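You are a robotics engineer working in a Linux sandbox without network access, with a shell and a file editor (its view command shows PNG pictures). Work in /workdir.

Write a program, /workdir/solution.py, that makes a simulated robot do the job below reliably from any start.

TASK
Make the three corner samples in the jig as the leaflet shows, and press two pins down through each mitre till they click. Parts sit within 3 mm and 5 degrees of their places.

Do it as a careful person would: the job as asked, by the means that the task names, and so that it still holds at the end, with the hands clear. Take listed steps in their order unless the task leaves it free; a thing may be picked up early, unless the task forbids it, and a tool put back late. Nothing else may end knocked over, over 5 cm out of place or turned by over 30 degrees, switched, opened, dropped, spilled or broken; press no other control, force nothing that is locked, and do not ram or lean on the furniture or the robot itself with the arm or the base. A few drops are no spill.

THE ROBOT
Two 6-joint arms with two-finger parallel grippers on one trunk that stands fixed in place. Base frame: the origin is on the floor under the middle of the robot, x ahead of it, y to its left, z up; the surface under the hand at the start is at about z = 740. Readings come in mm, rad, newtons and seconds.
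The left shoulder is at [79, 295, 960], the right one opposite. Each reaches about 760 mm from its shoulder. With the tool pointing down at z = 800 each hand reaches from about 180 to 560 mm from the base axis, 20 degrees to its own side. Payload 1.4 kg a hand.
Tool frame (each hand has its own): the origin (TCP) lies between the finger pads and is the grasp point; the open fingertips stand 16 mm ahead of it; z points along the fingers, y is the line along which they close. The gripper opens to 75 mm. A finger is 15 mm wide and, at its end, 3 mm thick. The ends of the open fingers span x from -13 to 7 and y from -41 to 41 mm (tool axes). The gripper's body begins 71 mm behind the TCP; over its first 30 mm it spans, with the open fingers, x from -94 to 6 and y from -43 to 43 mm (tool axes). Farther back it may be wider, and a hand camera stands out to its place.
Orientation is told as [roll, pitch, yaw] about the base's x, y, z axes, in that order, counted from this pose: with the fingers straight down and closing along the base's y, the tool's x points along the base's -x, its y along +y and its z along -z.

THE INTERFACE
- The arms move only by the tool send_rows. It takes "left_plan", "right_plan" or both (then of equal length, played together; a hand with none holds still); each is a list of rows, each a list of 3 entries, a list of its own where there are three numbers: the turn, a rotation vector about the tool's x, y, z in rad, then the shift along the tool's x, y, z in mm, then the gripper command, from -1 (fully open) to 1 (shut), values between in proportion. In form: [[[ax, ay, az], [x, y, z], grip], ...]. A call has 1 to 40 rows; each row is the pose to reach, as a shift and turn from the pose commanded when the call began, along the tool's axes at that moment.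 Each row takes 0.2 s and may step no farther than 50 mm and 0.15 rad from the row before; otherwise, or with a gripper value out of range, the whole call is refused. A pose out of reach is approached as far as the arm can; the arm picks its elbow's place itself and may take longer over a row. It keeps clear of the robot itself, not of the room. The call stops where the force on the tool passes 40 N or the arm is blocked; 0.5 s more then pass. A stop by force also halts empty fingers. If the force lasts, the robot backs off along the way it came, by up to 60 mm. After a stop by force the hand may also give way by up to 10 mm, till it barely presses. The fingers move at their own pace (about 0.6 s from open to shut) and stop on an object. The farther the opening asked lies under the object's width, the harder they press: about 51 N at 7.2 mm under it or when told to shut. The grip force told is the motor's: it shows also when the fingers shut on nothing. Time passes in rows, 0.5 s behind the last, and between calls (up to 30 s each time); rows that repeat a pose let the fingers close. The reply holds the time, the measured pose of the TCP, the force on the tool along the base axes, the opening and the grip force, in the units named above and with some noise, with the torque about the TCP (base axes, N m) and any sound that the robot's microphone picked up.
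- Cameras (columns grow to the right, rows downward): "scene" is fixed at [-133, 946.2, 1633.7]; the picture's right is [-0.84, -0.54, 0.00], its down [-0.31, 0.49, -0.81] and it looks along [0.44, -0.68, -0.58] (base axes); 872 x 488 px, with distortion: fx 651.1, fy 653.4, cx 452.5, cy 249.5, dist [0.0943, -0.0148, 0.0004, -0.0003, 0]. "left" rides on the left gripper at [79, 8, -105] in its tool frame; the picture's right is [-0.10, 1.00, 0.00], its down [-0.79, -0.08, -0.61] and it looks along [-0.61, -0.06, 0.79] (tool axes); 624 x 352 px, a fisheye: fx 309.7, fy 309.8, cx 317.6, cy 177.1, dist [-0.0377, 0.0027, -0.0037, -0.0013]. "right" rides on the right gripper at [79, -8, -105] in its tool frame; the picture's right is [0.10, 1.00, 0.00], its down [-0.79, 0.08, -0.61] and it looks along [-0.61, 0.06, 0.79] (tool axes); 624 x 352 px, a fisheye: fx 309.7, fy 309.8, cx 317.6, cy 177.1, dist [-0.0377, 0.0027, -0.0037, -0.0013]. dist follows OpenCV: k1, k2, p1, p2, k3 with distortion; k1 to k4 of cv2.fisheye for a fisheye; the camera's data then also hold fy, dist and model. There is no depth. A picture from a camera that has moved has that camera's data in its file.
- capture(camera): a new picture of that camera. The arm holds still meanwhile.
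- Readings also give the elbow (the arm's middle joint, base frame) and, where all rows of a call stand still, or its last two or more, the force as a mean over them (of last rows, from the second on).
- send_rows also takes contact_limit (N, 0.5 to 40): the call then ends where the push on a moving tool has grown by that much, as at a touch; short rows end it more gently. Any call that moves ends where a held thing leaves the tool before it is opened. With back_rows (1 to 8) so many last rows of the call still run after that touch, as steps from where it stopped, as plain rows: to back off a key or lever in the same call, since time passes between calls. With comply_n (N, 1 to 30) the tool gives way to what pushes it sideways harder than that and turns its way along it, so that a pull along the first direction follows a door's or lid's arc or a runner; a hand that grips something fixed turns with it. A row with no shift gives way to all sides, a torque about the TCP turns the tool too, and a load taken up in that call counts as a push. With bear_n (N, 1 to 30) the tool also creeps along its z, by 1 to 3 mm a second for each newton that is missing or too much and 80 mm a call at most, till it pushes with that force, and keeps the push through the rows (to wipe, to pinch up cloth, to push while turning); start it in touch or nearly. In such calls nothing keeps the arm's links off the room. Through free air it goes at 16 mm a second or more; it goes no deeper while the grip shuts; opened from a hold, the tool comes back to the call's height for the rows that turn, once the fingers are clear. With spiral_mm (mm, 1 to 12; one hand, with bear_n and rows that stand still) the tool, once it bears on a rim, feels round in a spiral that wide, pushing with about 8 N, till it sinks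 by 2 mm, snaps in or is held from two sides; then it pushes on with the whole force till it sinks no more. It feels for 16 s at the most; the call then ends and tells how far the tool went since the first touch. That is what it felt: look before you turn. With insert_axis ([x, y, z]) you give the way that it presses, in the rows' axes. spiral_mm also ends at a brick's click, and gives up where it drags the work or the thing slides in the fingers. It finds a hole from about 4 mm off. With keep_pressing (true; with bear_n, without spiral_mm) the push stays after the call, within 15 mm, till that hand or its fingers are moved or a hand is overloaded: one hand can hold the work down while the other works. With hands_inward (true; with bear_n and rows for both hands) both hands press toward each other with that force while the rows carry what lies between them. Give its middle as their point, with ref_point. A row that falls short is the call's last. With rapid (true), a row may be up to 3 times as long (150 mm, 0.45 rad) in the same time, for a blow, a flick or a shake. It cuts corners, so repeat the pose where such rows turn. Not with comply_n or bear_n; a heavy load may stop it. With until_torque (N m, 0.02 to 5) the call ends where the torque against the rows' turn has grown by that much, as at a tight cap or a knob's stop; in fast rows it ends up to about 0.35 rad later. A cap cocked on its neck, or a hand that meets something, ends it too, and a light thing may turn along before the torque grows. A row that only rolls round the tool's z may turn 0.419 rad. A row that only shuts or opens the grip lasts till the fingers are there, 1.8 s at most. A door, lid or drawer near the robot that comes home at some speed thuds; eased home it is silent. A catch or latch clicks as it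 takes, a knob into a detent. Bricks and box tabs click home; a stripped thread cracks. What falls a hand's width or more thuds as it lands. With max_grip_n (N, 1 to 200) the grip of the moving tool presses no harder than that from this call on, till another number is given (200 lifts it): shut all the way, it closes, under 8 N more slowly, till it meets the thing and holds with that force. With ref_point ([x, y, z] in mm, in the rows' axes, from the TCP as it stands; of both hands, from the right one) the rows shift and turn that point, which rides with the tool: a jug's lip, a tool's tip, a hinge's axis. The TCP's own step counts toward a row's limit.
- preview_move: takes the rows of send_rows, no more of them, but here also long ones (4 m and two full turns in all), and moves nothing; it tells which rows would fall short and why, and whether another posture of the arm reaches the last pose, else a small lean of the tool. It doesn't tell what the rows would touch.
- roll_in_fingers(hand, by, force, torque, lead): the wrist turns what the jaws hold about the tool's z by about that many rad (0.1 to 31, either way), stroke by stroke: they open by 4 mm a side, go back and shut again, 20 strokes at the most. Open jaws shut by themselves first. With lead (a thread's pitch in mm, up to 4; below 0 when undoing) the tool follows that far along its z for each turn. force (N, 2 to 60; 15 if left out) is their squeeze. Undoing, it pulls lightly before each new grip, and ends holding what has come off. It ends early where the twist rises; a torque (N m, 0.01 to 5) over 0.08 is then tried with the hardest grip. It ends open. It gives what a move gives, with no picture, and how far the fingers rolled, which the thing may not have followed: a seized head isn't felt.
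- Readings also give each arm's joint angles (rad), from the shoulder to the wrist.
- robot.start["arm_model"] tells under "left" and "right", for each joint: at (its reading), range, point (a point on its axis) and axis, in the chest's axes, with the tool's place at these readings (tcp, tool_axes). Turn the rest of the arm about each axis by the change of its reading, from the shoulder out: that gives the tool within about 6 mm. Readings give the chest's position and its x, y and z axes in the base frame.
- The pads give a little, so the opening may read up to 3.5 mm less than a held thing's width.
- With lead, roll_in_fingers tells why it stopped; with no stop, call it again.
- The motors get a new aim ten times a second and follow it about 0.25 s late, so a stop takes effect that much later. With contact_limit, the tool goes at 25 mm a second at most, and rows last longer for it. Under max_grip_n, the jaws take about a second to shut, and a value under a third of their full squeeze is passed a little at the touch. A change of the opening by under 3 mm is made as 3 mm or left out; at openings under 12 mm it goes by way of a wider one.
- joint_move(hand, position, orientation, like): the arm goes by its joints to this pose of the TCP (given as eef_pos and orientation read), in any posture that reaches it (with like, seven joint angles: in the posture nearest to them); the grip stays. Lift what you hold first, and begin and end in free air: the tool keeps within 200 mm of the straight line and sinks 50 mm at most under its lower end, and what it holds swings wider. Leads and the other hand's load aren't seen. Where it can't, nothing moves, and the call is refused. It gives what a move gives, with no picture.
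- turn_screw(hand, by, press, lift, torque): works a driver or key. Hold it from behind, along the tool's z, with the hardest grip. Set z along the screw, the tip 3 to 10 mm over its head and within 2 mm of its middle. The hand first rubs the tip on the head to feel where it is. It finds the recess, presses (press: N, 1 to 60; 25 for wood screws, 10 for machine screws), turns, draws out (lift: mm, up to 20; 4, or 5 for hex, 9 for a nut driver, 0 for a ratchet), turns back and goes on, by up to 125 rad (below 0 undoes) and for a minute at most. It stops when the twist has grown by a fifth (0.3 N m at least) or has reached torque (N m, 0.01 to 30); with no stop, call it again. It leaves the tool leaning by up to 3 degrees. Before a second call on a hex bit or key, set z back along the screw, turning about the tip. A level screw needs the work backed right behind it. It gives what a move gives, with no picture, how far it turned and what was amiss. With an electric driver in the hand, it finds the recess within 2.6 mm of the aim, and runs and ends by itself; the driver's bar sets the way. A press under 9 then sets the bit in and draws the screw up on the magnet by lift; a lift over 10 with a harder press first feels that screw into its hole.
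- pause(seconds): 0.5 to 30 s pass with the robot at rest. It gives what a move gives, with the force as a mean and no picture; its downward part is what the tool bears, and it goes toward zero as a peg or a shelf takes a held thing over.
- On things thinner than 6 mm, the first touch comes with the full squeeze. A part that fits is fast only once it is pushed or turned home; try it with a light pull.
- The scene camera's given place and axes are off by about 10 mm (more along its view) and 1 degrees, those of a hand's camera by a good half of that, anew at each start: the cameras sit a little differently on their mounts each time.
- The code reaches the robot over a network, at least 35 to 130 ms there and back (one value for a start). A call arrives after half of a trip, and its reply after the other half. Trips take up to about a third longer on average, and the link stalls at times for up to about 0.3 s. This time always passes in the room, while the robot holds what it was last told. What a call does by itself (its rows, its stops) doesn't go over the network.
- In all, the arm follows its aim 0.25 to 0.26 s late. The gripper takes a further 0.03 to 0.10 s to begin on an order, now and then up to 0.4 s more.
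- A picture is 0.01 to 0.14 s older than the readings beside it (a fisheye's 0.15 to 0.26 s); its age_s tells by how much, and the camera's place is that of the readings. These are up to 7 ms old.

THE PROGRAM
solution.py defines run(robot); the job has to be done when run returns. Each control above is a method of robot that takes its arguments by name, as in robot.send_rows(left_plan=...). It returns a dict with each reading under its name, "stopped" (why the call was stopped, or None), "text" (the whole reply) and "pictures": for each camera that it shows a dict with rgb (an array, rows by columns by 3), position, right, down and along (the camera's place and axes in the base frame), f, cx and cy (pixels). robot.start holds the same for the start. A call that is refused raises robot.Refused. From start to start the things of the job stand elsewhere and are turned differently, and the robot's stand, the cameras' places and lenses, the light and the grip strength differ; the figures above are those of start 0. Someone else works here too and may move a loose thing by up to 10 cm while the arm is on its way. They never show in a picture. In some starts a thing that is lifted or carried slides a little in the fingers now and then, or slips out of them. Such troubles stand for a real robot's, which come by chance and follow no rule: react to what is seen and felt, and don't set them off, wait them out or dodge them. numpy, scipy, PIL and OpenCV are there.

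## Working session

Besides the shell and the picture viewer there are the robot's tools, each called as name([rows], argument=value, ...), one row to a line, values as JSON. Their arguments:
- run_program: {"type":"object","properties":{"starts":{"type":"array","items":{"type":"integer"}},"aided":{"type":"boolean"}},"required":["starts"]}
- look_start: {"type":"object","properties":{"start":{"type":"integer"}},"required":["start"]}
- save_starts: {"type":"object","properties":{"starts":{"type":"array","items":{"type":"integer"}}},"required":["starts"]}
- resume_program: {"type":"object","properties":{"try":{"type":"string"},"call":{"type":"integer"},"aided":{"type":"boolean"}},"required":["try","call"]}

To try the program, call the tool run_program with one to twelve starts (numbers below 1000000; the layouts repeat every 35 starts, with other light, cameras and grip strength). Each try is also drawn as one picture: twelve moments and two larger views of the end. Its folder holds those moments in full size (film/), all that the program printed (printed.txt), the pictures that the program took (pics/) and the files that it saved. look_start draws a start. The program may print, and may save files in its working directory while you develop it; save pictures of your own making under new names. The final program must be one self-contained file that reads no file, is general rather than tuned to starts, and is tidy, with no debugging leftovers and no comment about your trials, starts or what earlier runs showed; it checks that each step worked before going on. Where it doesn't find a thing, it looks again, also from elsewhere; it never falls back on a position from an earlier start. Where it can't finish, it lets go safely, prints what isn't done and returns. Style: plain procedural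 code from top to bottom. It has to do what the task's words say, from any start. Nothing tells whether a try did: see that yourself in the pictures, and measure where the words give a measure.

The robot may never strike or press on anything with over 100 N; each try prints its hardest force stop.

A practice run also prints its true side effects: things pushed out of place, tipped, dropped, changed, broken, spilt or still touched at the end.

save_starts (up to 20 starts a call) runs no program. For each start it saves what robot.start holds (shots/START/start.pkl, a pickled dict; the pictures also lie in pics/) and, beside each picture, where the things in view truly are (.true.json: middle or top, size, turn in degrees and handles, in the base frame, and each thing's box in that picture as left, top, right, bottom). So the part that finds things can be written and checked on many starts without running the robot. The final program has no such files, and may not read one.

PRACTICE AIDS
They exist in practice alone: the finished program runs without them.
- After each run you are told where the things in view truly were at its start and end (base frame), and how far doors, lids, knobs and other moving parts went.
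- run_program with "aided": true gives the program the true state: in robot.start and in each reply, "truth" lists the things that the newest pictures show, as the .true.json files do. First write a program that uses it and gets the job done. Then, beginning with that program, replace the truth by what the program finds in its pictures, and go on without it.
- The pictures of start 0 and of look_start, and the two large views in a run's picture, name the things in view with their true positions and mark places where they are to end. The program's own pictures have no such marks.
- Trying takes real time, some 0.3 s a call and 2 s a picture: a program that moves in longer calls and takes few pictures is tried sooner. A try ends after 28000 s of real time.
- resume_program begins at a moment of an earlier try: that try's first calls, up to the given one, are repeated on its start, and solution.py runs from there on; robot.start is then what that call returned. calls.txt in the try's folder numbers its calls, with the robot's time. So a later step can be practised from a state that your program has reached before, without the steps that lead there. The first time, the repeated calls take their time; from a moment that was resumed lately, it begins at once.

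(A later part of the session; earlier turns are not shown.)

```bash
cd /workdir && cat lg; ./lg 046_start364 170 | tail -n +60 | head -120
```

```text
#!/bin/bash
# lg run [grep -v pattern]: compact leg log
sed 's/np.float64//g' /workdir/runs/$1/log.txt | grep -v -E "^ +(grasp|above|free|lean|tip|slid)" | sed -E 's/ +/ /g; s/\[ /[/g' | cut -c1-${2:-170}
lying red t 468 left n2 c19.6 w30 skew0.0 from [-48. -181. 20.] [0.01 -0.64 -0.77] to [-120. 131. 67.] [-0. -0.77 -0.64] rest
 leg 59 0.33 155 [-0.2 0.4 -0.3 3.5 2.3 -2.6]
 leg 60 0.25 108 [-0.1 0.1 0.1 -4. 1.3 1.5]
 gap 29.4 [-0.9 0.8 -0. 12.4 7. 2. ]
 open | true [-219 245 -47] y264 t90 JIG [-39 2 0] 0
 rests 63 0.37 155 [0.3 -0.6 -1.6 -3.5 -6.5 -3.5]
lying red t 527 left n1 c14.0 w18 skew0.0 from [-139. 119. 86.] [0.87 -0. -0.5 ] to [55. -89. 122.] [0.17 -0.5 -0.85] seat5.2
 leg 64 0.76 120 [-0.7 0.4 -0.2 -0.2 -2.9 -2.9]
 leg 65 0.71 123 [0.1 -0. 0. 0.9 0.1 -8.9]
 gap 17.2 [-0. -0.1 0. 0.2 1.5 -4.8]
 down tilt 11 lift 6.8 [0.24 1.03 1.93] [2.5 0.1 0.9] | true [-39 2 7] y0 t11 JIG [-39 2 0] 0
 open | true [-37 1 0] y0 t0 JIG [-39 2 0] 0
 sits 70 [0.47 0.05 0.11 0.03 0.2 0.21] [1 0 0 0 0 0] [0.3 -0.3 -0.1 -0.7 11.4 -0.3] | true [-37 1 0] y0 t0 JIG [-39 2 0] 0
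lying grey t 589 right n2 c9.9 w18 skew0.0 from [-46. -377. 28.] [-0. 0. -1.] to [-120. -120. 28.] [-0. 0. -1.] rest
 leg 71 0.21 92 [-5.4 0.9 -0. -0.3 -0.5 -0.8]
 leg 72 0.15 91 [-5. 0.7 -0.1 2.2 -1.7 -3.7]
 found 1 76 missing [('lying', 'grey')]
 found 1 78 missing [('lying', 'grey')]
 found 0.7 80 missing [('lying', 'grey')]
 found 0.5 84 missing [('lying', 'grey')]
 found 0.2 88 missing [('lying', 'grey')]
 found 0 92 missing [('lying', 'grey')]
 found 0 96 missing [('lying', 'grey')]
lying grey t 1073 None
lying black t 1073 left n1 c6.1 w18 skew0.0 from [-110. 21. 35.] [0.19 0.29 -0.94] to [56. 119. 122.] [0.13 -0.34 -0.93] seat1.7
 leg 101 0.71 138 [0.4 0.4 0.1 -2. 1.5 -0.6]
 leg 102 0.71 94 [-0. 0. -0. 1.8 -1. -0.4]
 gap 17.0 [-0.7 0.4 -1.4 -2.7 3.2 -2. ]
 down tilt 8 lift 5.6 [0.45 0.34 0.87] [1.1 2.2 2.6] | true [-41 2 6] y1 t8 JIG [-39 2 0] 0
 open | true [-39 2 0] y0 t0 JIG [-39 2 0] 0
 sits 107 [0.62 0.09 0.25 0.2 0.28 0.18] [1 0 0 0 0 0] [0.4 0.4 0.3 3. -24.2 4.3] | true [-39 2 0] y0 t0 JIG [-39 2 0] 0
 found 1 111 missing [('lying', 'grey')]
 found 1 113 missing [('lying', 'grey')]
 found 0.7 115 missing [('lying', 'grey')]
 found 0.5 119 missing [('lying', 'grey')]
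 found 0.2 123 missing [('lying', 'grey')]
 found 0 127 missing [('lying', 'grey')]
 found 0 131 missing [('lying', 'grey')]
lying grey t 1588 None
pin ('red', 0) ('right', array([0.7 , 0.31, 0.47])) t 1588 
 take -60.0 gap 2.5 [1.57 -0.14 12.03]
 head 139 -0.5 0.59
 ready True False [1.62 0. 11.98] [17.38 -1.07 31.35] lean 0.04 room 6.6 |
 hole 140 [0.39 -0.45] 0.19 [0.33 -0.38]
 hole 142 [0.1 -0.17] 0.18 [0.41 -0.53]
 hole 144 [0.13 0.12] 0.19 [0.53 -0.42]
 aimed 4 144 [0.41 0.46] | 
 held |
 dip 145 [1.22 0.68 -0.34] [1.2 1. 0.6] | 
 dip 146 [1.86 1.11 -0.51] [-0.8 -0.9 1.4] | 
 head 148 -0.25 0.63
 ready True False [1.72 0. 11.63] [17.65 -1.37 30.82] lean 0.05 room 6.8 |
 hole 149 [0.3 0.09] 0.19 [0.78 -0.34]
 hole 150 [0.06 -0.08] 0.20 [0.84 -0.41]
 hole 151 [-0.09 -0.05] 0.19 [0.76 -0.45]
 aimed 2 151 [0.03 -0.07] | 
 held |
 dip 152 [0.83 0.63 -0.15] [-0.7 -0.2 1.3] | 
 dip 153 [0.88 0.73 -0.25] [-1.2 -1.8 1.4] | 
 head 155 -0.25 0.59
 ready True False [1.91 0. 11.43] [17.89 -1.34 30.59] lean 0.05 room 6.8 |
 hole 156 [0.23 0.09] 0.20 [0.96 -0.37]
 hole 159 [-0.03 0.02] 0.16 [0.94 -0.36]
 aimed 4 160 [0.09 0.01] | 
 held |
 dip 161 [-1.32 -0.62 -2.87] [0.8 0.2 0.6] | 
 dip 162 [-1.95 -0.95 -6.64] [-0.5 -0.5 1.1] | 
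 sink 0 [-1.58 0.19 16.66] [2.1 0.6 3.1] | 
 sink 1 [-2.17 -0.22 12.76] [-0.5 0.1 3. ] | 
 guided 2.0 [-1.19 -0.02 12.82] | 
 push 4 [-1.54 0.31 10.11] [-0.1 -0.1 4.8] 2.5 | 
 push 8 [-2.03 0.42 8.89] [0.1 -0.2 8.4] 2.5 | 
 push 12 [-3.01 0.22 7.3 ] [-2.7 -1.4 10.5] 2.5 | 
 after 171 8.303061134926395 | 
 aimed 1 173 [-0.2 0.15] | 
 dip 174 [-0.97 -0.71 8.33] [-1.5 -1.5 1.2] | 
 push 4 [0.2 -0.05 8.14] [0.8 -0.6 6.5] 0.0 | 
 push 8 [-2.14 -0.8 3.33] [0.6 0.9 7.2] 0.0 | heard: snap
 pressed 176 True | 
pin ('black', 0) ('left', array([0.4 , -0.32, -0.13])) t 1734 
 take 100.0 gap 2.5 [1.85 0.24 11.77]
 head 180 -0.5 0.51
 ready True False [2.47 -0. 11.68] [10.78 0.18 35.25] lean 0.02 room 5.9 |
 hole 181 [0.18 0.15] 0.36 [0.15 0.12]
 hole 182 [-0.37 -0.36] 0.34 [-0.17 -0.18]
 hole 183 [-0.08 -0.05] 0.36 [-0.23 -0.22]
 hole 185 [-0.51 -0.01] 0.31 [-0.67 -0.23]
 hole 187 [-0.15 0.01] 0.36 [-0.79 -0.21]
 hole 188 [0.75 -0.08] 0.33 [-0.16 -0.28]
 aimed X 190 [0, 0]
 head 191 -1.5 0.45
 ready True False [2.28 -0. 11.68] [10.79 0.43 35.18] lean 0.02 room 6.0 |
 hole 192 [0.11 0.27] 0.35 [-0.06 -0.06]
 hole 193 [-0.02 -0.08] 0.33 [-0.08 -0.13]
 hole 195 [-0.25 -0.14] 0.32 [-0.29 -0.25]
 hole 197 [-0.31 -0.04] 0.36 [-0.55 -0.29]
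 hole 199 [-0.11 0.05] 0.37 [-0.64 -0.25]
 hole 200 [0.04 0.05] 0.34 [-0.61 -0.2 ]
 aimed X 201 [0, 0]
 head 202 -1.75 0.45
 ready True False [2.09 -0. 11.6 ] [10.37 0.31 35.18] lean 0.04 room 6.2 |
 hole 203 [1. 0.07] 0.34 [0.24 -0.14]
 hole 205 [-0.69 -0.05] 0.33 [-0.34 -0.18]
 hole 206 [-0.49 0.15] 0.32 [-0.76 -0.06]
 hole 208 [-0.09 -0.09] 0.34 [-0.83 -0.13]
 aimed 8 211 [-0.25 0.13] | 
 held |
 dip 212 [-1.09 0.05 -0.56] [-3.7 0.5 1.4] | 
 dip 213 [-0.57 0.04 -1.22] [-1.1 0.2 3.3] | 
 head 215 -0.5 0.45
 ready True False [2.69 -0. 10.47] [9.65 0.29 34.46] lean 0.08 room 7.0 |
 hole 216 [0.67 -0.1 ] 0.34 [-0.26 -0.22]
 hole 217 [0.31 0.04] 0.35 [0. -0.19]
 hole 218 [0.03 -0.03] 0.35 [0.03 -0.22]
 hole 219 [-0.6 0.03] 0.36 [-0.48 -0.2 ]
 hole 221 [-0.11 0.21] 0.34 [-0.57 -0.02]
 hole 223 [-0.11 -0.18] 0.33 [-0.67 -0.17]
 hole 224 [0.03 -0.07] 0.36 [-0.64 -0.23]
 hole 225 [0.09 0.05] 0.38 [-0.57 -0.18]
 aimed 9 225 [-0.07 0.02] | 
```

```bash
cd /workdir && cat src/g_legs.py
```

```text
# ---------------------------------------------------------------- handling the legs

def fit_leg(leg, T, pictures, spread, reaches):
    """Refines a leg's pose T in located pictures; spread is its doubt along and about the board's axes."""
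    others = [item for item in world_items() if item[0] is not leg['body']]
    backdrops = [seen_from(picture['pose'], others) + picture['own'] for picture in pictures]
    axes = np.kron(np.eye(2), T[:3, :3])

    def views(X):
        return [(picture, seen_from(picture['pose'], [(leg['body'], X)]) + backdrop, (0,))
                for picture, backdrop in zip(pictures, backdrops)]

    return refine(T, views, axes.T @ firmness(*spread) @ axes, reaches)


def fit_grasp(hand, picture, grasp):
    """Refines the held leg's pose in the tool's frame."""
    arm = S[hand]
    backdrop = seen_from(picture['pose'], world_items()) + seen_from(arm['mount'], hand_items(EYE, arm['gap']))
    axes = np.kron(np.eye(2), grasp[:3, :3])

    def views(X):
        return [(picture, seen_from(arm['mount'], [(arm['holds']['body'], X)]) + backdrop, (0,))]

    return refine(grasp, views, axes.T @ firmness(2, 0.4, 2, 0.01, 0.04, 0.01) @ axes, (10, 5, 3))


def still_held(hand, strained=False):
    """Tells whether the leg is still in the fingers, and measures how it sits there: it may have slid."""
    arm = S[hand]
    if arm['gap'] < 10:
        note('  LOST', arm['gap'], extra())
        arm['holds']['last seen'], arm['holds'] = tool_now(hand)[:3, 3], None
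        return False
    picture = look(hand, strained)
    fit = fit_grasp(hand, picture, arm['grasp'])
    if fit['score'] < 0.85 * arm['grasp score'] or norm(offset(fit['pose'], arm['grasp']) / np.repeat([2.5, 0.05], 3)) > 1:
        slid = [fit_grasp(hand, picture, shift((x, 0, z)) @ turned_about(PAD, (0, turn, 0)) @ arm['grasp'])
                for x, z, turn in grid([-8, 0, 8], [-4, 5], [-0.2, 0, 0.2])]
        note('  slid?', '%.2f' % fit['score'], '%.2f' % max(other['score'] for other in slid))
        fit = max([fit] + slid, key=lambda other: other['score'] + 0.06 * (other is fit))
    note('  grasp', DEV['n'], '%.2f %d' % (fit['score'], fit['due']), mm(offset(fit['pose'], arm['grasp'])))
    if fit['score'] > 0.2:
        arm['grasp'], arm['grasp score'] = fit['pose'], fit['score']
    return True


def between_pads(grasp):
    """A leg's pose in the tool's frame, once the pads have squared and centred it."""
    k = np.abs(grasp[1, :3]).argmax()
    grasp = turned_about(PAD, np.cross(grasp[:3, k] * np.sign(grasp[1, k]), (0, 1, 0))) @ grasp
    return shift((0, -grasp[1, 3], 0)) @ grasp


def back_off(hand):
    T = tool_now(hand)
    return slide_to(hand, T @ BACK_OFF) or slide_to(hand, T @ shift((0, 0, -25)))


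def pick(leg, move, fresh):
    """Grips a leg and lifts it. If it isn't there, its pose is forgotten; a fresh pose outweighs a poor close view."""
    hand, arm = move['hand'], S[move['hand']]
    arm['opening'], leg['last seen'] = move['width'] + move['from']['spread'], leg['pose'][:3, 3]
    T = tools_at(move['from'], move['grasp'])
    move_to(hand, T @ BACK_OFF)
    for _ in range(2):
        fit = fit_leg(leg, leg['pose'], [look(hand)], (3, 3, 0.3, 0.01, 0.01, 0.08), (12, 6, 3))
        note('  leg', DEV['n'], '%.2f %d' % (fit['score'], fit['due']), mm(offset(fit['pose'], leg['pose'])))
        if fit['score'] > 0.27:
            leg['pose'] = fit['pose']
        elif fit['score'] < 0.17 and not fresh:
            slide_to(hand, T @ BACK_OFF)
            leg['pose'] = None
            return False
        T = tools_at(dict(move['from'], pose=leg['pose']), move['grasp'])
        slide_to(hand, T @ shift((0, 0, -14)))
    slide_to(hand, T)
    settle(hand, T, PAD, (1.5, 1.2, 0.03), 6)
    grasp, leg['pose'] = inv(tool_now(hand)) @ leg['pose'], None
    set_gap(hand, 0.0)
    note('  gap', arm['gap'], mm(offset(tool_now(hand), T)))
    if abs(arm['gap'] - move['width'] + 1) > 3.5:
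        S['failed'].append(T)
        set_gap(hand, move['width'] + move['from']['spread'])
        back_off(hand)
        return False
    arm.update({'holds': leg, 'grasp': between_pads(grasp), 'grasp score': 0.4, 'width': move['width']})
    slide_to(hand, shift(move['from']['way'][0]) @ T)
    return still_held(hand)


def carry_to(hand, T):
    return slide_to(hand, T @ inv(S[hand]['grasp']))


def held_pose(hand):
    return tool_now(hand) @ S[hand]['grasp']


def leading(hand, point, force):
    """How far the joints' aims have to lead for a point of the tool to push with that force."""
    return board_jacobian(hand, point)[:3].T @ force / STIFFNESS * 1.13e-3


def shake(hand, point, miss, force):
    """Presses a point of the tool down lightly and urges it to all sides with a force, most of all against its miss."""
    arm = S[hand]
    sink = np.linalg.solve(board_jacobian(hand, point), [0, 0, -1, 0, 0, 0]) * [0, 1, 1, 0, 0, 0]
    middle = arm['q'] + leading(hand, point, np.r_[np.clip(-0.35 * miss[:2], -1.2, 1.2), -1.5])
    middle += friction_lead(hand, np.sign(sink) * (np.abs(sink) > 0.0007))
    circle = [middle + leading(hand, point, [-force * np.cos(a), force * np.sin(a), 0]) for a in np.arange(9) * np.pi / 4]
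    send(hand, [middle] + circle + [middle])


def hover(hand, T, point, within):
    """Brings the held leg to T, with most care for one point of it."""
    carry_to(hand, T)
    settle(hand, T @ inv(S[hand]['grasp']), apply(S[hand]['grasp'], point), (within, 1.5, 0.015), 8)


def enter_pocket(hand, place, aside):
    """Leads the held upright's foot into its pocket. Tells whether it will slide home when it is let go."""
    home, foot = seat(S[hand]['holds']), (0, 0, -50)
    hover(hand, shift((aside - 0.5, 0.5, 49)) @ home, foot, 0.8)
    carry_to(hand, shift((aside - 0.5, 0, 36)) @ home)
    for force in (1.5, 1.5, 2.5, 2.5, 0):
        miss = apply(held_pose(hand), foot) - apply(home, foot)
        note('  foot', miss, S[hand]['force'], legtruth(hand))
        if miss[2] < 39.3:
            carry_to(hand, place['pose'])
            break
        if force:
            shake(hand, apply(S[hand]['grasp'], foot), miss - (aside, 0, 0), force)
    grasp = S[hand]['grasp']
    if S[hand]['gap'] > 10 and still_held(hand, True) and norm(offset(S[hand]['grasp'], grasp) / np.repeat([5, 0.09], 3)) > 1:
        return False
    return miss[2] < 39.3 or miss[2] < 43.2 and norm(miss[:2]) < 4


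def enter_channel(hand, place, aside):
    """Lowers the held lying leg into its channel, or onto the near edge of it. Tells whether it got there."""
    foot, goal = (0, 0, -9), shift((aside / 2, 0, 0)) @ place['pose']
    lift = goal[2, 3] - seat(S[hand]['holds'])[2, 3]
    hover(hand, shift((0, 1, max(14 - lift, 4.5))) @ goal, foot, 0.6)
    note('  above', mm(offset(held_pose(hand), goal)))
    carry_to(hand, shift((0, 0.5, -1.5)) @ goal)
    for force in (1.5, 1.5, 0):
        miss = apply(held_pose(hand), foot) - apply(goal, foot)
        note('  down', 'tilt %.0f lift %.1f' % (np.degrees(place['tilt']), lift), miss, S[hand]['force'], legtruth(hand))
        if miss[2] < 2 and miss[0] < 2:
            return True
        if force:
            shake(hand, apply(S[hand]['grasp'], foot), miss, force)
    return miss[2] + lift < 11 and abs(miss[0]) < 4


def tip_in(hand):
    """Barely frees a lying leg that leans in its channel, and strokes its top upright with the nearer finger's tip."""
    arm = S[hand]
    set_gap(hand, arm['width'] + 3.7)
    note('  free', arm['gap'], legtruth(hand))
    T, elbow = tool_now(hand), min(arm['q'][2], 0.9)
    tip = np.array([0.3 - 6.2 * np.sign(T[2, 0]), -np.sign(T[0, 1]) * arm['gap'] / 2, 16])
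    for x, z in ((-9.3, 112.5), (-8.5, 120)):
        goal = apply(S['jig'], (JIG_X + x, apply(T, tip)[1], z))
        tools = [pose(rot_y(-more) @ T[:3, :3], goal) @ shift(-tip) for more in np.arange(0, 0.2, 0.015)]
        tool = next((tool for tool in tools if joints_toward(hand, tool)[2] > elbow), tools[-1])
        follow(hand, between(hand, arm['q'], joints_toward(hand, tool), 2.5))
        note('  tip', apply(T, tip) - (JIG_X, 0, 0), apply(tool_now(hand), tip) - (JIG_X, 0, 0), legtruth(hand))


def seat_guesses(leg):
    """Poses in which a leg may be left in its seat or stuck above it."""
    if leg['kind'] == 'upright':
        stuck = [seat(leg) @ turned_about((0, 0, -50), (0, tilt, 0)) for tilt in (-0.17, 0.17)]
        return [shift(lift * UP) @ seat(leg) for lift in range(0, 43, 7)] + [shift(38 * UP) @ T for T in stuck]
    return [seat(leg) @ pose(rot_y(-tilt), (x, 0, lift))
            for tilt, x, lift in ((0, 0, 0), (0.24, -1.5, 6), (0.42, -2, 5.3), (0.66, -1, 4), (-0.25, 0.4, 1.7), (0, 0, 6))]


def check_seat(leg, pictures):
    """Looks, from more sides while that is unclear, whether the leg is all the way down in its seat, or stuck above it."""
    guesses, leg['pose'] = seat_guesses(leg), seat(leg)
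    for _ in range(3):
        look_for(apply(leg['pose'], LEG_SPOTS[::20] @ LIKE_UPRIGHT[leg['kind']][:3, :3]) * (1, 1, 0) + SAMPLE_TOP * UP, 170, pictures)
        fits = [fit_leg(leg, guess, pictures, (0.3, 0.5, 0.6, 0.008, 0.015, 0.008), (5, 3)) for guess in guesses]
        home = [norm(offset(fit['pose'], guesses[0]) / [2.5, 2.5, 2.2, 0.05, 0.09, 0.05]) < 1 for fit in fits]
        yes, no = [max([fit['score'] for fit, there in zip(fits, home) if there == side], default=0) for side in (True, False)]
        note('  sits', DEV['n'], np.array([fit['score'] for fit in fits]), np.array(home) * 1, mm(offset(fits[0]['pose'], guesses[0])), legtruth(None, leg))
        if max(yes, no) > 0.3 and abs(yes - no) > 0.07:
            break
    leg['seated'] = yes > max(no - 0.03, 0.22)
    leg['pose'] = guesses[0] if leg['seated'] else max(fits, key=lambda fit: fit['score'])['pose'] if no > 0.27 else None


def put(hand, wanted):
    """Sets the held leg down at a place or, where that cannot be done, at a resting place."""
    arm, leg, place = S[hand], S[hand]['holds'], wanted
    for attempt, aside in enumerate((0, 0, -2.5, 2.5, 0, 0)):
        place = destination(hand, place if attempt < 4 else None)
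        if place is None:
            break
        for k, step in enumerate(place['way'][::-1]):
            (slide_to if k else move_to)(hand, shift(step) @ place['pose'] @ inv(arm['grasp']))
            if not still_held(hand):
                return
        if destination(hand, place) is not place:
            continue
        if 'seat' in place:
            reached = (enter_pocket if leg['kind'] == 'upright' else enter_channel)(hand, place, aside)
        else:
            hover(hand, shift(12 * UP) @ place['pose'], (0, 0, -45 * (leg['kind'] == 'upright')), 3)
            carry_to(hand, shift(-1.5 * UP) @ place['pose'])
            reached = held_pose(hand)[2, 3] < place['pose'][2, 3] + 5
        if reached:
            break
        S['failed'].append(tool_now(hand))
        ease(hand)
        carry_to(hand, shift(12 * UP) @ held_pose(hand))
    ease(hand)
    leg['pose'] = held_pose(hand)
    leg['last seen'], arm['holds'] = leg['pose'][:3, 3], None
    if place and 'tilt' in place and leg['pose'][2, 3] > seat(leg)[2, 3] + 2.5:
        note('  lean', legtruth(hand, leg))
        tip_in(hand)
    set_gap(hand, arm['width'] + (place['spread'] if place else 14))
    note('  open', legtruth(hand, leg))
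    back_off(hand)
    if place and 'seat' in place:
        check_seat(leg, [look(hand)])
    else:
        fit = fit_leg(leg, at_rest(leg['pose'], 6), [look(hand)], (3, 3, 0.5, 0.03, 0.03, 0.05), (12, 6, 3))
        note('  rests', DEV['n'], '%.2f %d' % (fit['score'], fit['due']), mm(offset(fit['pose'], leg['pose'])))
        leg['pose'] = at_rest(fit['pose']) if fit['score'] > 0.24 and 'seat' not in wanted else None


def seat_leg(leg):
    """Brings a leg to its seat, by as many moves as that takes."""
    for _ in range(8):
        fresh = leg['pose'] is None
        if fresh and leg['last seen'] is not None and norm((leg['last seen'] - seat(leg)[:3, 3])[:2]) < 45:
            check_seat(leg, [])
        if leg['pose'] is None:
            find_again(leg)
        move = None if leg['pose'] is None or leg['seated'] else plan_move(leg)
        note(leg['kind'], leg['colour'], 't %.0f' % S['reply']['clock'], move and describe(leg, move))
        if move is None:
            return
        park(OTHER[move['hand']])
        if pick(leg, move, fresh):
            put(move['hand'], move['to'])
        if leg['seated']:
            return


def board_has_moved(change):
    """Takes in the board's new pose, told in its old frame. What lies on the table has stayed behind."""
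    S['board'], S['leaflet'] = S['board'] @ change, inv(change) @ S['leaflet']
    for hand in HANDS:
        S[hand]['stand'] = S[hand]['stand'] @ change
    for leg in S['legs']:
        if leg['pose'] is not None and not on_board(leg['pose'][:3, 3]):
            leg['pose'] = inv(change) @ leg['pose']


def draw_board_near():
    """Takes the loose board by its pin strip and draws it a few centimetres nearer."""
    world, place = obstacles(), {'way': [(-40, 0, 0)], 'spread': 14}
    tools = [tool_pose((-59.7, y, 8.5), yaw, pitch) @ shift(-PAD)
             for y, yaw, pitch in grid([0, -40, 40], [np.pi / 2, -np.pi / 2], [-0.3, 0, 0.3, 0.5])]
    choices = [(true_cost(world, dict(place, way=[]), hand, T, 29) + posture_cost(joints_toward(hand, T)) + abs(T[1, 3]) / 40, hand, k)
               for hand in HANDS for k, T in enumerate(tools)]
    cost, hand, k = min(choices)
    note('draw', cost, hand, tools[k][:3, 3], tools[k][:3, 2])
    if cost == np.inf:
        return
    arm, T = S[hand], tools[k]
    park(OTHER[hand])
    arm['opening'] = 43.0
    move_to(hand, T @ BACK_OFF)
    look(hand)
    slide_to(hand, T)
    settle(hand, T, PAD, (1.5, 1.2, 0.03), 6)
    set_gap(hand, 0.0)
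    T, force, come = tool_now(hand), 4.0, 0.0
    while come < 41 and force < 30 and abs(arm['gap'] - 23.5) < 4:
        aim = joints_toward(hand, shift((-come - 3, 0, 0)) @ T) + leading(hand, PAD, (-force, 0, 0))
        if not send(hand, between(hand, arm['aim'], aim + friction_lead(hand, 0), 0.8)):
            break
        before, come = come, (apply(T, PAD) - apply(tool_now(hand), PAD))[0]
        note('  pull', force, come, mm(offset(tool_now(hand), T)), arm['force'])
        force += 1.5 * (come - before < 2) - 1.0 * (come - before > 5)
    send(hand, between(hand, arm['aim'], arm['q'] + friction_lead(hand, 0), 3))
    board_has_moved(shift((apply(tool_now(hand), PAD) - apply(T, PAD)) * (1, 1, 0)))
    set_gap(hand, 43.0)
    back_off(hand)
    rest(hand)
    for _ in range(2):
        expected = tool_now(hand)
        seen = look(hand, True)['tool']
        change = turned_about(seen[:3, 3], offset(expected, seen)[5] * UP)
        change = shift((expected - seen)[:3, 3] * (1, 1, 0)) @ change
        note('  moved', mm(untwist(change)), S['board'][:3, 3])
        board_has_moved(change)
```

```bash
cd /workdir && cat ov.py | head -50; python ov.py 2 1 046_start364:71,72,74,76; ./lg 046_start364 170 | head -30; cat src/f_find.py
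```

```text
# ov.py cols scale run[:idx,idx..] ... : pictures (upright) with the believed model drawn on
exec(open('/workdir/dev/off.py').read())
cols=int(sys.argv[1]); sc=float(sys.argv[2]); ims=[]; crop=None; plain=False
for a in sys.argv[3:]:
    if a=='plain': plain=True; continue
    if a=='lines': plain=False; continue
    if ':' not in a: crop=list(map(int,a.split(','))); continue
    run,idx=a.split(':'); run=os.path.basename(glob.glob('/workdir/runs/'+run+'*')[0]) if '_' in run else run
    for n in map(int,idx.split(',')):
        p=load(run,[n])[0]; d=p['d']
        items=[(S['board body'],EYE),(S['jig body'],EYE)]+[(S['leg body'][k,c],T) for k,c,T in d['legs'] if T is not None]
        if d['holds']: items.append((S['leg body'][d['holds']],p['tool']@d['grasp'])); p['own']=p['own'][:-1]
        im=draw(p,[] if plain else items,sc)[::-1,::-1]
        if crop: im=im[int(crop[1]*sc):int(crop[3]*sc),int(crop[0]*sc):int(crop[2]*sc)]
        im=np.ascontiguousarray(im); cv2.putText(im,'%s %d'%(run[-3:],n),(3,14),0,0.5,(0,255,255),1); ims.append(im)
h=max(i.shape[0] for i in ims); w=max(i.shape[1] for i in ims); M=np.zeros(((len(ims)+cols-1)//cols*h,cols*w,3),np.uint8)
for k,i in enumerate(ims): M[k//cols*h:k//cols*h+i.shape[0],k%cols*w:k%cols*w+i.shape[1]]=i
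cv2.imwrite('/workdir/tmp/o.png',M)
 found 1 14 missing [('upright', 'red')]
 found 1 16 missing []
draw 1.1666668346622213 left [-59.7 2.77 19.16] [0. -0.3 -0.96]
 pull 4.0 3.014791261292544 [-3. 0.5 -0.7 -0.2 4.9 -0. ] [8. -1.8 0.2]
 pull 4.0 3.007125955470066 [-3. 0.5 -0.3 -3.2 -0.5 1.8] [11.9 -2.5 2.5]
 pull 5.5 3.8176732130205906 [-3.9 0.3 -0.9 -5.2 -3.3 2.7] [7.8 -1.3 0. ]
 pull 7.0 4.654053157963922 [-4.7 -0. -0.9 -7.2 -3. 3.1] [11. -2.1 -0.2]
 pull 8.5 5.3174320570284905 [-5.4 -0.4 -0.9 -8.1 -4.3 2.9] [11.4 -0.8 0.2]
 pull 10.0 6.89107783160194 [-6.9 -0.2 -1.1 -8. -0.7 2.1] [11.6 0. 0.1]
 pull 11.5 9.71074838397579 [-9.7 -0.1 -1.3 -8.3 4.8 0.4] [12.8 -0.7 0.9]
 pull 11.5 14.752944243424544 [-14.6 0.1 -0.9 -4.9 13.7 -3.2] [13.3 -0.2 2.6]
 pull 10.5 22.594181303273324 [-22.3 1.3 -1.1 0.8 24.5 -9.2] [8.9 -1. 2.7]
 pull 9.5 28.19142395662356 [-28. 1.1 -0.8 -6.2 18.5 -5.1] [8.6 -1.9 2.8]
 pull 8.5 29.03442246036706 [-28.9 0.9 -0.7 -11.4 9.2 -3. ] [14. -1.3 0.5]
 pull 10.0 31.414042078729032 [-31.3 1.2 -1.1 -12. 9.1 -1.1] [11.4 -0.6 1.1]
 pull 10.0 31.74443301246705 [-31.6 1.1 -1. -12.3 8.9 -0.5] [13.9 -1. 0.7]
 pull 11.5 35.92184759971716 [-35.8 1.4 -1.3 -11.1 11.9 -1.1] [11.6 1.6 0.5]
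 pull 11.5 43.27723244782124 [-43. 0.4 -1.2 -6.2 24.7 3.6] [8.4 0.5 3.3]
 moved [2.1 2. 0. 0. 0. 5.5] [548.52 48.15 749. ]
 moved [-0.2 0.1 0. 0. 0. -0. ] [550.7 50.09 749. ]
upright red t 221 left n2 c8.6 w18 skew0.0 from [-2. 328. 61.] [0.14 0.11 -0.98] to [-123. 122. 61.] [0.15 -0.09 -0.98] rest
 leg 20 0.64 62 [0.3 0.1 -0. 0.9 -2.9 11.3]
 leg 21 0.57 89 [0.1 0.6 -0.3 0.7 1.9 46.4]
 gap 17.2 [-0.7 -0.3 -1.5 -1.8 3.6 -1.3]
 open | true [-221 212 -12] y60 t0 JIG [-37 2 0] 0
 rests 24 0.65 93 [0. 0.9 1.1 0.4 -0.7 32.1]
upright red t 249 right n1 c5.5 w30 skew0.0 from [-123. 117. 69.] [0.3 0.57 -0.77] to [56. -90. 111.] [0.64 0. -0.77] seat0.6
 leg 25 0.50 145 [-0.3 0.6 -0.5 -2.4 3.4 -43.2]
 leg 26 0.55 119 [0.7 0.8 -0.2 0.3 2.5 -2.7]
 gap 29.0 [1.1 1.1 0.2 -1.2 -7.7 0.9]


# ---------------------------------------------------------------- choosing views

TABLE_SPOTS = grid(np.arange(-200, 241, 40), np.arange(-460, 501, 40), [10])
JIG_BOX = np.array([[JIG_X - 18, -185, 0], [JIG_X + 18, 185, CHANNEL_RIM]])


def viewpoints(hand):
    """Postures high over the table from which the hand may look: joint angles, and the camera's poses."""
    turns = [tool_pose((0, 0, 0), *turn) for turn in grid(np.arange(-1.5, 1.6, 0.5), [-0.7, -0.35, 0, 0.35])]
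    places = grid(np.arange(-330, 101, 60), np.arange(-40, 501, 90) * SIDE[hand], [170, 240, 310])
    tools = (np.array([shift(place) for place in places])[:, None] @ turns).reshape(-1, 4, 4)
    q, cameras = inverse(hand, S['board'] @ tools), tools @ S[hand]['mount']
    ahead = np.minimum((S['board'] @ tools)[:, 0, 3], (S['board'] @ cameras)[:, 0, 3])
    keep = (joint_margins(q).min(1) > 0.2) & (posture_cost(q) < 0.8) & (ahead > 190)
    return q[keep], cameras[keep]


def sight(hand, cameras, spots, near):
    """How well each camera pose shows each spot, from 0 to 1, and the ways from the spots to the cameras."""
    arm = S[hand]
    ways = cameras[:, None, :3, 3] - spots + 1e-6
    uv = project(arm['lens'], -ways @ cameras[:, :3, :3])
    walls = (JIG_BOX[:, None, None] - spots) / ways
    hidden = np.maximum(walls.min(0).max(2), 0) < walls.max(0).min(2)
    return sample(arm['open view'], uv / 4) * ~hidden * np.minimum(near / norm(ways), 1) ** 2, unit(ways)


def open_view(hand):
    """A small map of the picture: 1 where the open hand leaves the view free, fading to 0 at the borders."""
    arm = S[hand]
    uv = grid(np.arange(0, 352, 4.0), np.arange(0, 624, 4.0))[:, ::-1]
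    own = cast(seen_from(arm['mount'], hand_items(EYE, 75)), pixel_rays(arm['lens'], uv))[1] >= 0
    free = (in_frame(arm['lens'], uv) & ~own).reshape(88, 156).astype(np.uint8)
    free[-1] = 0
    return np.minimum(cv2.distanceTransform(free, cv2.DIST_L2, 3) / 7, 1)


def look_for(spots, near, pictures, views=None):
    """Takes the picture that adds most to what the pictures so far show of the spots, from high up or from given views."""
    choices = []
    for hand, (q, cameras) in (views or {hand: viewpoints(hand) for hand in HANDS}).items():
        gain, ways = sight(hand, cameras, spots, near)
        gain /= np.sqrt(gain.mean(0) + 0.02)
        for picture in pictures:
            had, way = sight(picture['hand'], picture['pose'][None], spots, near)
            gain *= (1 - 0.55 * had) * (1 - np.minimum(2.5 * had, 0.9) * np.exp(-(norm(ways - way) / 0.4) ** 2))
        marks = sight(hand, cameras, grid([-100, 0], np.arange(-300, 301, 100), [10]), 330)[0].sum(1)
        gain = gain.sum(1) * np.minimum(0.3 + marks / 4, 1) / (1 + 0.05 * norm(q - S[hand]['q']))
        choices.append((gain.max(), hand, q[gain.argmax()]))
    _, hand, q = max(choices)
    park(OTHER[hand])
    rise(hand)
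    S[hand]['opening'] = 75.0
    travel(hand, q)
    pictures.append(look(hand))


# ---------------------------------------------------------------- finding the legs

# A shade is a pixel's lightness, redness and blueness, as logarithms counted from the board's blue: middle and spread.
SHADES = {'blue': ((-0.1, 0, 0), (0.35, 0.04, 0.035)), 'green': ((-0.25, -0.03, -0.27), (0.35, 0.05, 0.045)),
          'wood': ((-0.3, 0.41, -0.49), (0.7, 0.07, 0.08)), 'paper': ((0.4, 0.2, -0.24), (0.2, 0.07, 0.08)),
          'dark': ((-1.3, 0.17, -0.14), (0.4, 0.12, 0.08)), 'grey': ((-0.4, 0.15, -0.15), (0.4, 0.06, 0.06)),
          'red': ((-1.0, 0.6, -0.08), (0.5, 0.2, 0.1)), 'mirrored blue': ((-0.6, 0.08, -0.045), (0.3, 0.035, 0.03)),
          'glint': ((0.2, 0.12, -0.11), (0.25, 0.05, 0.04))}
VOXEL = 5.0
VOLUME_LOW, VOLUME_SHAPE = np.array([-220.0, -480.0, -12.0]), (99, 209, 24)
LEG_SPOTS = np.array([(v, w, a) for v in (-6.5, 0, 6.5) for w in (-10, -3, 5, 12.5) for a in np.arange(-47, 50, 8.5)
                      if a < w + 33 and (w > -9 or v == 0)])  # inside an upright leg
LIKE_UPRIGHT = {'upright': EYE, 'lying': pose(rot_z(np.pi) @ rot_x(np.pi / 2))}  # gives either kind the same outline
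RESTS = [(np.eye(3), 50), (rot_x(np.pi / 2), 15), (rot_x(-np.pi / 2), 15), (rot_y(np.pi / 2), 9), (rot_y(-np.pi / 2), 9)]


def likeness(shades, name):
    middle, spread = SHADES[name]
    return (1 + (((shades - middle) / spread) ** 2).sum(-1) / 6) ** -4


def weigh_pixels(picture):
    """Adds half-size maps to a located picture: its shades, the known scene's distance, and votes for or against a leg."""
    uv = grid(np.arange(0, 352, 2.0), np.arange(0, 624, 2.0))[:, ::-1]
    rays = pixel_rays(picture, uv)
    distance, _, material, _ = cast(seen_from(picture['pose'], world_items()) + picture['own'], rays)
    distance = np.where(in_frame(picture, uv), np.minimum(distance, 2000), 0).reshape(176, 312).astype(np.float32)
    blue, green, wood, hand, unknown = [material.reshape(176, 312) == MATERIAL[name] for name in ('blue', 'green', 'wood', 'hand', 'unknown')]
    logs = np.log(picture['soft'][::2, ::2] + 8)
    if blue.sum() > 500:
        S[picture['hand']]['blue'] = np.median(logs[blue], 0)
    shades = ((logs - S[picture['hand']]['blue']) @ [[1 / 3, 1, 0], [1 / 3, -1, -1], [1 / 3, 0, 1]]).astype(np.float32)
    x, y, _ = apply(picture['pose'], rays * distance.reshape(-1, 1)).T.reshape(3, 176, 312)
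    paper = likeness(shades, 'paper') * (unknown | green & ((x > 200) | (y > 430)))
    table = likeness(shades, 'blue') + likeness(shades, 'green') + paper
    leg = np.max([likeness(shades, name) for name in ('dark', 'grey', 'red', 'mirrored blue', 'glint')], 0)
    around = gaussian_filter(1.0 * (distance > 0) * ~hand * (table + 0.03 > leg), 12) / (gaussian_filter(1.0 * (distance > 0) * ~hand, 12) + 1e-3)
    stray = np.select([blue | wood, green | unknown], [0.0, np.clip(1.4 - 2 * around, 0.1, 1)], 1.0)
    scene = table + cv2.dilate(wood * 1.0, np.ones((3, 3))) * likeness(shades, 'wood')
    scene += cv2.dilate(stray, np.ones((3, 3))) * leg
    picture.update(shades=shades, votes=((leg - scene) / (leg + scene + 0.02)).astype(np.float32),
                   depth=cv2.erode(distance, np.ones((3, 3))))


def find_leaflet(pictures):
    """Places the leaflet's stand where no picture shows the table's green."""
    cells, green = grid(np.arange(150, 330, 2.0), np.arange(-400, 400, 2.0), [-9]), []
    for picture in pictures:
        P = apply(inv(picture['pose']), cells)
        uv = project(picture, P)
        shown = in_frame(picture, uv) & (sample(picture['depth'], uv / 2) > 0.93 * norm(P)) & (norm(P) < 600)
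        green.append(shown * (2.0 * (likeness(sample(picture['shades'], uv / 2), 'green') > 0.15) - 1) * (300 / norm(P)) ** 2)
    green = np.tanh(2 * np.sum(green, 0)).reshape(90, 400).astype(np.float32)
    spots = grid(np.arange(-15, 40, 3.0), np.arange(-237, 238, 6.0))
    due = np.where((spots[:, 0] > -1) & (np.abs(spots[:, 1]) < 210), -1, 1) * np.where(np.abs(spots[:, 0]) < 16, 1, 0.4)
    best = np.array([225.0, 0.0, 0.0])
    for reach in ((48, 140, 0.28), (8, 20, 0.05)):
        tries = best + grid(*[np.linspace(-r, r, 15) for r in reach])
        best = tries[np.argmax([sample(green, ((spots @ rot_z(-yaw)[:2, :2] + (x - 150, y + 400)) / 2)[:, ::-1]) @ due for x, y, yaw in tries])]
    S['leaflet'] = pose(rot_z(best[2]), (best[0], best[1], 0))


def leg_volume(pictures):
    """For each voxel over the table: up to 1 where all views show a leg, below 0 where any shows the bare scene."""
    centres = VOLUME_LOW + VOXEL * grid(*map(np.arange, VOLUME_SHAPE))
    votes, voters = np.zeros(len(centres)), np.full(len(centres), 0.8)
    for picture in pictures:
        P = apply(inv(picture['pose']), centres)
        uv = project(picture, P)
        vote, depth = sample(np.dstack([picture['votes'], picture['depth']]), uv / 2).T
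        vote *= in_frame(picture, uv) * (norm(P) < depth + 8) * np.minimum(350 / norm(P), 1) ** 2
        votes, voters = votes + np.where(vote < 0, 2 * vote, vote), voters + np.abs(vote)
    volume = np.maximum(votes / voters, -0.4)
    volume[depths(S['leaflet body']['planes'], apply(inv(S['leaflet']), centres))[:, 0] < 0] = -0.3
    for body in (S['board body'], S['jig body']):
        for low, high in zip(body['low'], body['high']):
            volume[((centres > low + 1) & (centres < high - 1)).all(1)] = -0.6
    return volume.reshape(VOLUME_SHAPE), centres


def on_board(p):
    return (np.abs(p[..., :2]) < (164.5, 429.6)).all(-1)


def best_fill(volume, R, p, height=None):
    """Breeds poses of the leg's shape till it fills the voted voxels best. With a height, it rests on the board or the table."""
    random = np.random.default_rng(0)
    for spread in np.geomspace(1, 0.1, 10):
        if height:
            p = np.c_[p[:, :2], height - 9.0 * ~on_board(p)]
        spots = (LEG_SPOTS @ R.transpose(0, 2, 1) + p[:, None] - VOLUME_LOW) / VOXEL
        full = map_coordinates(volume, np.moveaxis(spots, -1, 0), order=1, cval=-0.4).mean(1)
        best, parents = pose(R[full.argmax()], p[full.argmax()]), np.resize(np.argsort(-full)[:15], 240)
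        steps = random.normal(size=(240, 6)) * [5, 5, 8, 0.12, 0.12, 0.5] * spread * (np.arange(240) >= 15)[:, None]
        steps = steps.reshape(-1, 2, 3) @ R[parents].transpose(0, 2, 1)
        R, p = Rotation.from_rotvec(steps[:, 1] * (UP if height else 1)).as_matrix() @ R[parents], p[parents] + steps[:, 0]
    return {'pose': best, 'full': full.max() - 0.08 * (not height), 'rests': bool(height)}


def leg_shapes(volume, seed):
    """The ways in which a leg's shape may fill the voted voxels round a seed: resting on any side, or leaning."""
    yaws, alongs = grid(np.arange(0, np.pi, 0.1), np.arange(-36, 37, 12)).T
    turns, shapes = Rotation.from_rotvec(np.outer(yaws, UP)).as_matrix(), []
    for R, height in RESTS:
        shapes.append(best_fill(volume, turns @ R, seed + alongs[:, None] * (turns @ R)[..., 2], height))
        T = shapes[-1]['pose']
        shapes.append(best_fill(volume, (rot_z(np.pi) @ T[:3, :3])[None], T[None, :3, 3], height))
    R = Rotation.random(2240, random_state=0).as_matrix()
    free = best_fill(volume, R, seed + np.tile(alongs, 10)[:, None] * R[..., 2])
    if max(shape['full'] for shape in shapes) < free['full'] + 0.1 * ~on_board(seed):
        shapes += [dict(free, pose=free['pose'] @ np.diag(flip)) for flip in grid(*[(1, -1)] * 3, [1]) if flip.prod() > 0]
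    shapes.sort(key=lambda shape: -shape['full'])
    shapes = [shape for shape in shapes[:10] if shape['full'] > shapes[0]['full'] - 0.2]
    standing = [shape for shape in shapes if shape['rests'] and shape['pose'][2, 2] > 0.5][:1]
    return shapes + [dict(shape, pose=shape['pose'] @ pose(rot_z(k * np.pi / 4))) for shape in standing for k in (1, 2, 3, 5, 6, 7)]


def covered(body, T, picture):
    """The votes, shades and materials of the pixels where a body at T would show, their areas and how they face up."""
    T = inv(picture['pose']) @ T
    outline = project(picture, apply(T, body['frame'])) / 2
    low, high = np.clip([outline.min(0), outline.max(0) + 1], 0, (312, 176)).astype(int)
    u, v = grid(*map(np.arange, low, high)).T
    distance, _, material, normal = cast([(body, T)], pixel_rays(picture, 2 * np.c_[u, v]))
    shown = distance < picture['depth'][v, u] + 8
    return {'votes': picture['votes'][v, u][shown], 'shades': picture['shades'][v, u][shown], 'material': material[shown],
            'area': (np.minimum(distance[shown], 330) * 2 / picture['f']) ** 2, 'facing': normal[shown] @ picture['pose'][2, :3]}


def colour_misfits(parts):
    """How far the covered pixels are from each colour of leg."""
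    sides = np.vstack([np.c_[part['shades'], part['facing']][(part['material'] != MATERIAL['cut']) & (part['votes'] > -0.3)]
                       for part in parts] + [[-0.9, 0.2, 0, 0]])
    light, red = np.median(sides[:, 0] - 0.55 * np.maximum(sides[:, 3], 0)), np.percentile(sides[:, 1], (50, 65, 80)).mean()
    return {'red': np.hypot(max(light + 1.1 - 3 * max(red - 0.32, 0), 0) / 0.3, max(0.32 - red, 0) / 0.06),
            'grey': np.hypot(max(-0.7 - light, 0) / 0.25, max(red - 0.19, 0) / 0.06),
            'black': np.hypot(max(light + 1.2, 0) / 0.25, max(red - 0.2, 0) / 0.06)}


def at_rest(T, near=2.5):
    """The pose with its small tilt taken out and set on the board or the table, if it is near to that."""
    k = np.abs(T[2, :3]).argmax()
    flat = pose(rot_vec(np.cross(T[:3, k] * np.sign(T[2, k]), UP)) @ T[:3, :3], T[:3, 3])
    flat[2, 3] = min((50, 15, 9), key=lambda height: abs(height - 9 * ~on_board(T[:3, 3]) - T[2, 3])) - 9 * ~on_board(T[:3, 3])
    return flat if abs(T[2, k]) > 0.997 and -near < flat[2, 3] - T[2, 3] < 6 else T


def judge_leg(kind, colour, outline, rests, pictures, reaches):
    """Fits a leg with about this outline to the pictures' edges, and rates the fit."""
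    leg = {'body': S['leg body'][kind, colour]}
    spread = (5, 5, 0.3, 0.01, 0.01, 0.2) if rests and on_board(outline[:3, 3]) else (5, 5, 4, 0.12, 0.12, 0.2)
    fit = fit_leg(leg, outline @ LIKE_UPRIGHT[kind], pictures, spread, reaches)
    fit['score'] *= fit['due'] / (fit['due'] + 10)
    parts = [covered(leg['body'], fit['pose'], picture) for picture in pictures]
    cover = np.mean([part['votes'] @ part['area'] for part in parts]) / 2000
    return dict(fit, kind=kind, rests=rests, outline=fit['pose'] @ inv(LIKE_UPRIGHT[kind]), parts=parts, cover=cover,
                worth=fit['score'] + 0.5 * cover + 0.1 * (fit['pose'][2, 2] > 0.9))


def unlike(fit, other):
    return norm(offset(fit['outline'], other['outline']) / np.repeat([6, 0.3], 3)) > 1


def read_leg(shapes, pictures):
    """The best fit of either kind among the shapes, its lead over other outlines, and the misfit of each colour."""
    parts = [covered(S['leg body']['upright', 'grey'], shapes[0]['pose'], picture) for picture in pictures]
    shown = np.array([np.sqrt(len(part['area']) * part['area'].sum()) for part in parts])
    best = [k for k in np.argsort(-shown)[:5] if shown[k] >= 0.25 * shown.max()]
    pictures, misfits = [pictures[k] for k in best], colour_misfits([parts[k] for k in best])
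    colour, fits, outlines = min(misfits, key=misfits.get), [], []
    for shape in shapes:
        kinds = [kind for kind in LEG_AXES if (shape['pose'] @ LIKE_UPRIGHT[kind])[2, 2] > 0.9] or LEG_AXES
        lifts = (0, 8) if shape['rests'] and not on_board(shape['pose'][:3, 3]) else (0,)
        fits += [judge_leg(kind, colour, shift(lift * UP) @ shape['pose'], shape['rests'], pictures, (10, 5))
                 for kind in kinds for lift in lifts]
    for fit in sorted(fits, key=lambda fit: -fit['worth']):
        if all(unlike(fit, other) for other in outlines):
            outlines.append(fit)
    fits = [judge_leg(kind, colour, fit['outline'], fit['rests'], pictures, (5, 3)) for fit in outlines[:3] for kind in LEG_AXES]
    fits.sort(key=lambda fit: -fit['worth'])
    return {'best': fits[0], 'lead': fits[0]['worth'] - max([fit['worth'] for fit in fits if unlike(fit, fits[0])], default=0),
            'misfits': colour_misfits(fits[0]['parts']), 'views': len(pictures), **{fit['kind']: fit for fit in fits[::-1]}}


def reread_leg(reading, pictures):
    """Tries harder on a doubtful reading: the leg may lean on something, rolled any way about its length."""
    random, T = np.random.default_rng(0), reading['best']['outline']
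    outlines = [T @ pose(rot_z(roll) @ rot_x(flip), along * UP)
                for roll, flip, along in grid(np.arange(12) * np.pi / 6, (0, np.pi), (-10, 0, 10))]
    if abs(T[2, 2]) < 0.15:
        outlines = [shift((14 - 9 * ~on_board(T[:3, 3]) - T[2, 3]) * UP) @ outline for outline in outlines]
    for _ in range(3):
        other = read_leg([{'pose': outline, 'rests': False} for outline in [reading['best']['outline']] + outlines], pictures)
        if other['best']['worth'] < reading['best']['worth'] + 0.03:
            break
        reading = other
        outlines = [other['best']['outline'] @ twist(x) for x in random.normal(size=(12, 6)) * [2, 2, 5, 0.05, 0.05, 0.2]]
    return reading


def leg_readings(pictures, count):
    """So many things in the pictures that might be legs and are not yet known."""
    for picture in pictures:
        weigh_pixels(picture)
    (volume, centres), readings = leg_volume(pictures), []
    for _ in range(count):
        seed = centres[(gaussian_filter(volume, 1.3) - 0.7 * gaussian_filter(volume, 4)).argmax()]
        shapes = leg_shapes(volume, seed)
        if shapes[0]['full'] > 0:
            readings.append(read_leg(shapes, pictures))
        T = readings[-1]['best']['outline'] if shapes[0]['full'] > 0 else shapes[0]['pose']
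        volume.ravel()[(np.abs((centres - T[:3, 3]) @ T[:3, :3]) < [15, 20, 56]).all(1) | (norm(centres - seed) < 18)] = -0.4
    readings.sort(key=lambda reading: -reading['best']['worth'])
    return [reread_leg(reading, pictures) if k < count - 2 and reading['best']['score'] < 0.33 and reading['best']['cover'] > 0.1
            else reading for k, reading in enumerate(readings)]


def name_legs(readings, strictness):
    """Gives the missing legs the poses of those readings that leave no doubt, the clearest first. Gives the other readings."""
    while missing_legs():
        known = np.array([leg['pose'][:3, 3] for leg in S['legs'] if leg['pose'] is not None]).reshape(-1, 3)
        readings = [reading for reading in readings if (norm(known - reading['best']['pose'][:3, 3]) > 17).all()]
        clearest = 0.06 * strictness, None, None
        for reading in readings:
            worths = [reading[leg['kind']]['worth'] - 0.08 * reading['misfits'][leg['colour']] for leg in missing_legs()]
            leg, (second, first) = missing_legs()[np.argmax(worths)], np.sort(worths + [0])[-2:]
            fit = reading[leg['kind']]
            clear = fit['score'] > 0.27 and fit['cover'] > 0.06 and fit['worth'] + 0.08 * fit['rests'] > 0.5 + 0.12 * strictness
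            coloured = reading['misfits'][leg['colour']] < 3 - 1.7 * strictness
            shaped = reading['best']['worth'] - fit['worth'] < 0.2 - 0.15 * strictness and reading['lead'] >= 0.06 * strictness
            if clear and coloured and shaped and reading['views'] > 1 and first - second > clearest[0]:
                clearest = first - second, leg, fit
        if clearest[1] is None:
            break
        clearest[1]['pose'] = at_rest(clearest[2]['pose'])
    return readings


def find_legs(pictures):
    """Finds the missing legs in these pictures and in as many more as that takes."""
    for strictness in (1, 1, 0.7, 0.5, 0.2, 0, 0):
        doubtful = name_legs(leg_readings(pictures, len(missing_legs()) + 3), strictness)
        note(' found', strictness, DEV['n'], 'missing', [(leg['kind'], leg['colour']) for leg in missing_legs()])
        if not missing_legs():
            break
        for reading in doubtful[:len(missing_legs())]:
            for _ in range(2 if reading['best']['score'] > 0.2 else 1):
                look_for(apply(reading['best']['outline'], LEG_SPOTS[::20]), 200, pictures)
        if strictness < 1 or len(doubtful) < len(missing_legs()):
            for _ in range(2):
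                look_for(TABLE_SPOTS, 350, pictures)
    S['seeking'] = False


def survey():
    """Looks over the whole table with both hands and finds the six legs."""
    pictures = []
    for hand in HANDS:
        jump(hand, parked(hand))
    for hand in HANDS:
        for _ in range(6):
            look_for(TABLE_SPOTS[TABLE_SPOTS[:, 1] * SIDE[hand] > -70], 350, pictures, {hand: viewpoints(hand)})
            weigh_pixels(pictures[-1])
    find_leaflet(pictures)
    find_legs(pictures)


def find_again(leg):
    """Looks for a missing leg, first round the place where it was last seen."""
    pictures, spots, S['seeking'] = [], TABLE_SPOTS, True
    if leg['last seen'] is not None:
        spots = spots[np.argsort(norm((spots - leg['last seen'])[:, :2]))[:45]]
    for _ in range(4):
        look_for(spots, 280, pictures)
    find_legs(pictures)
```

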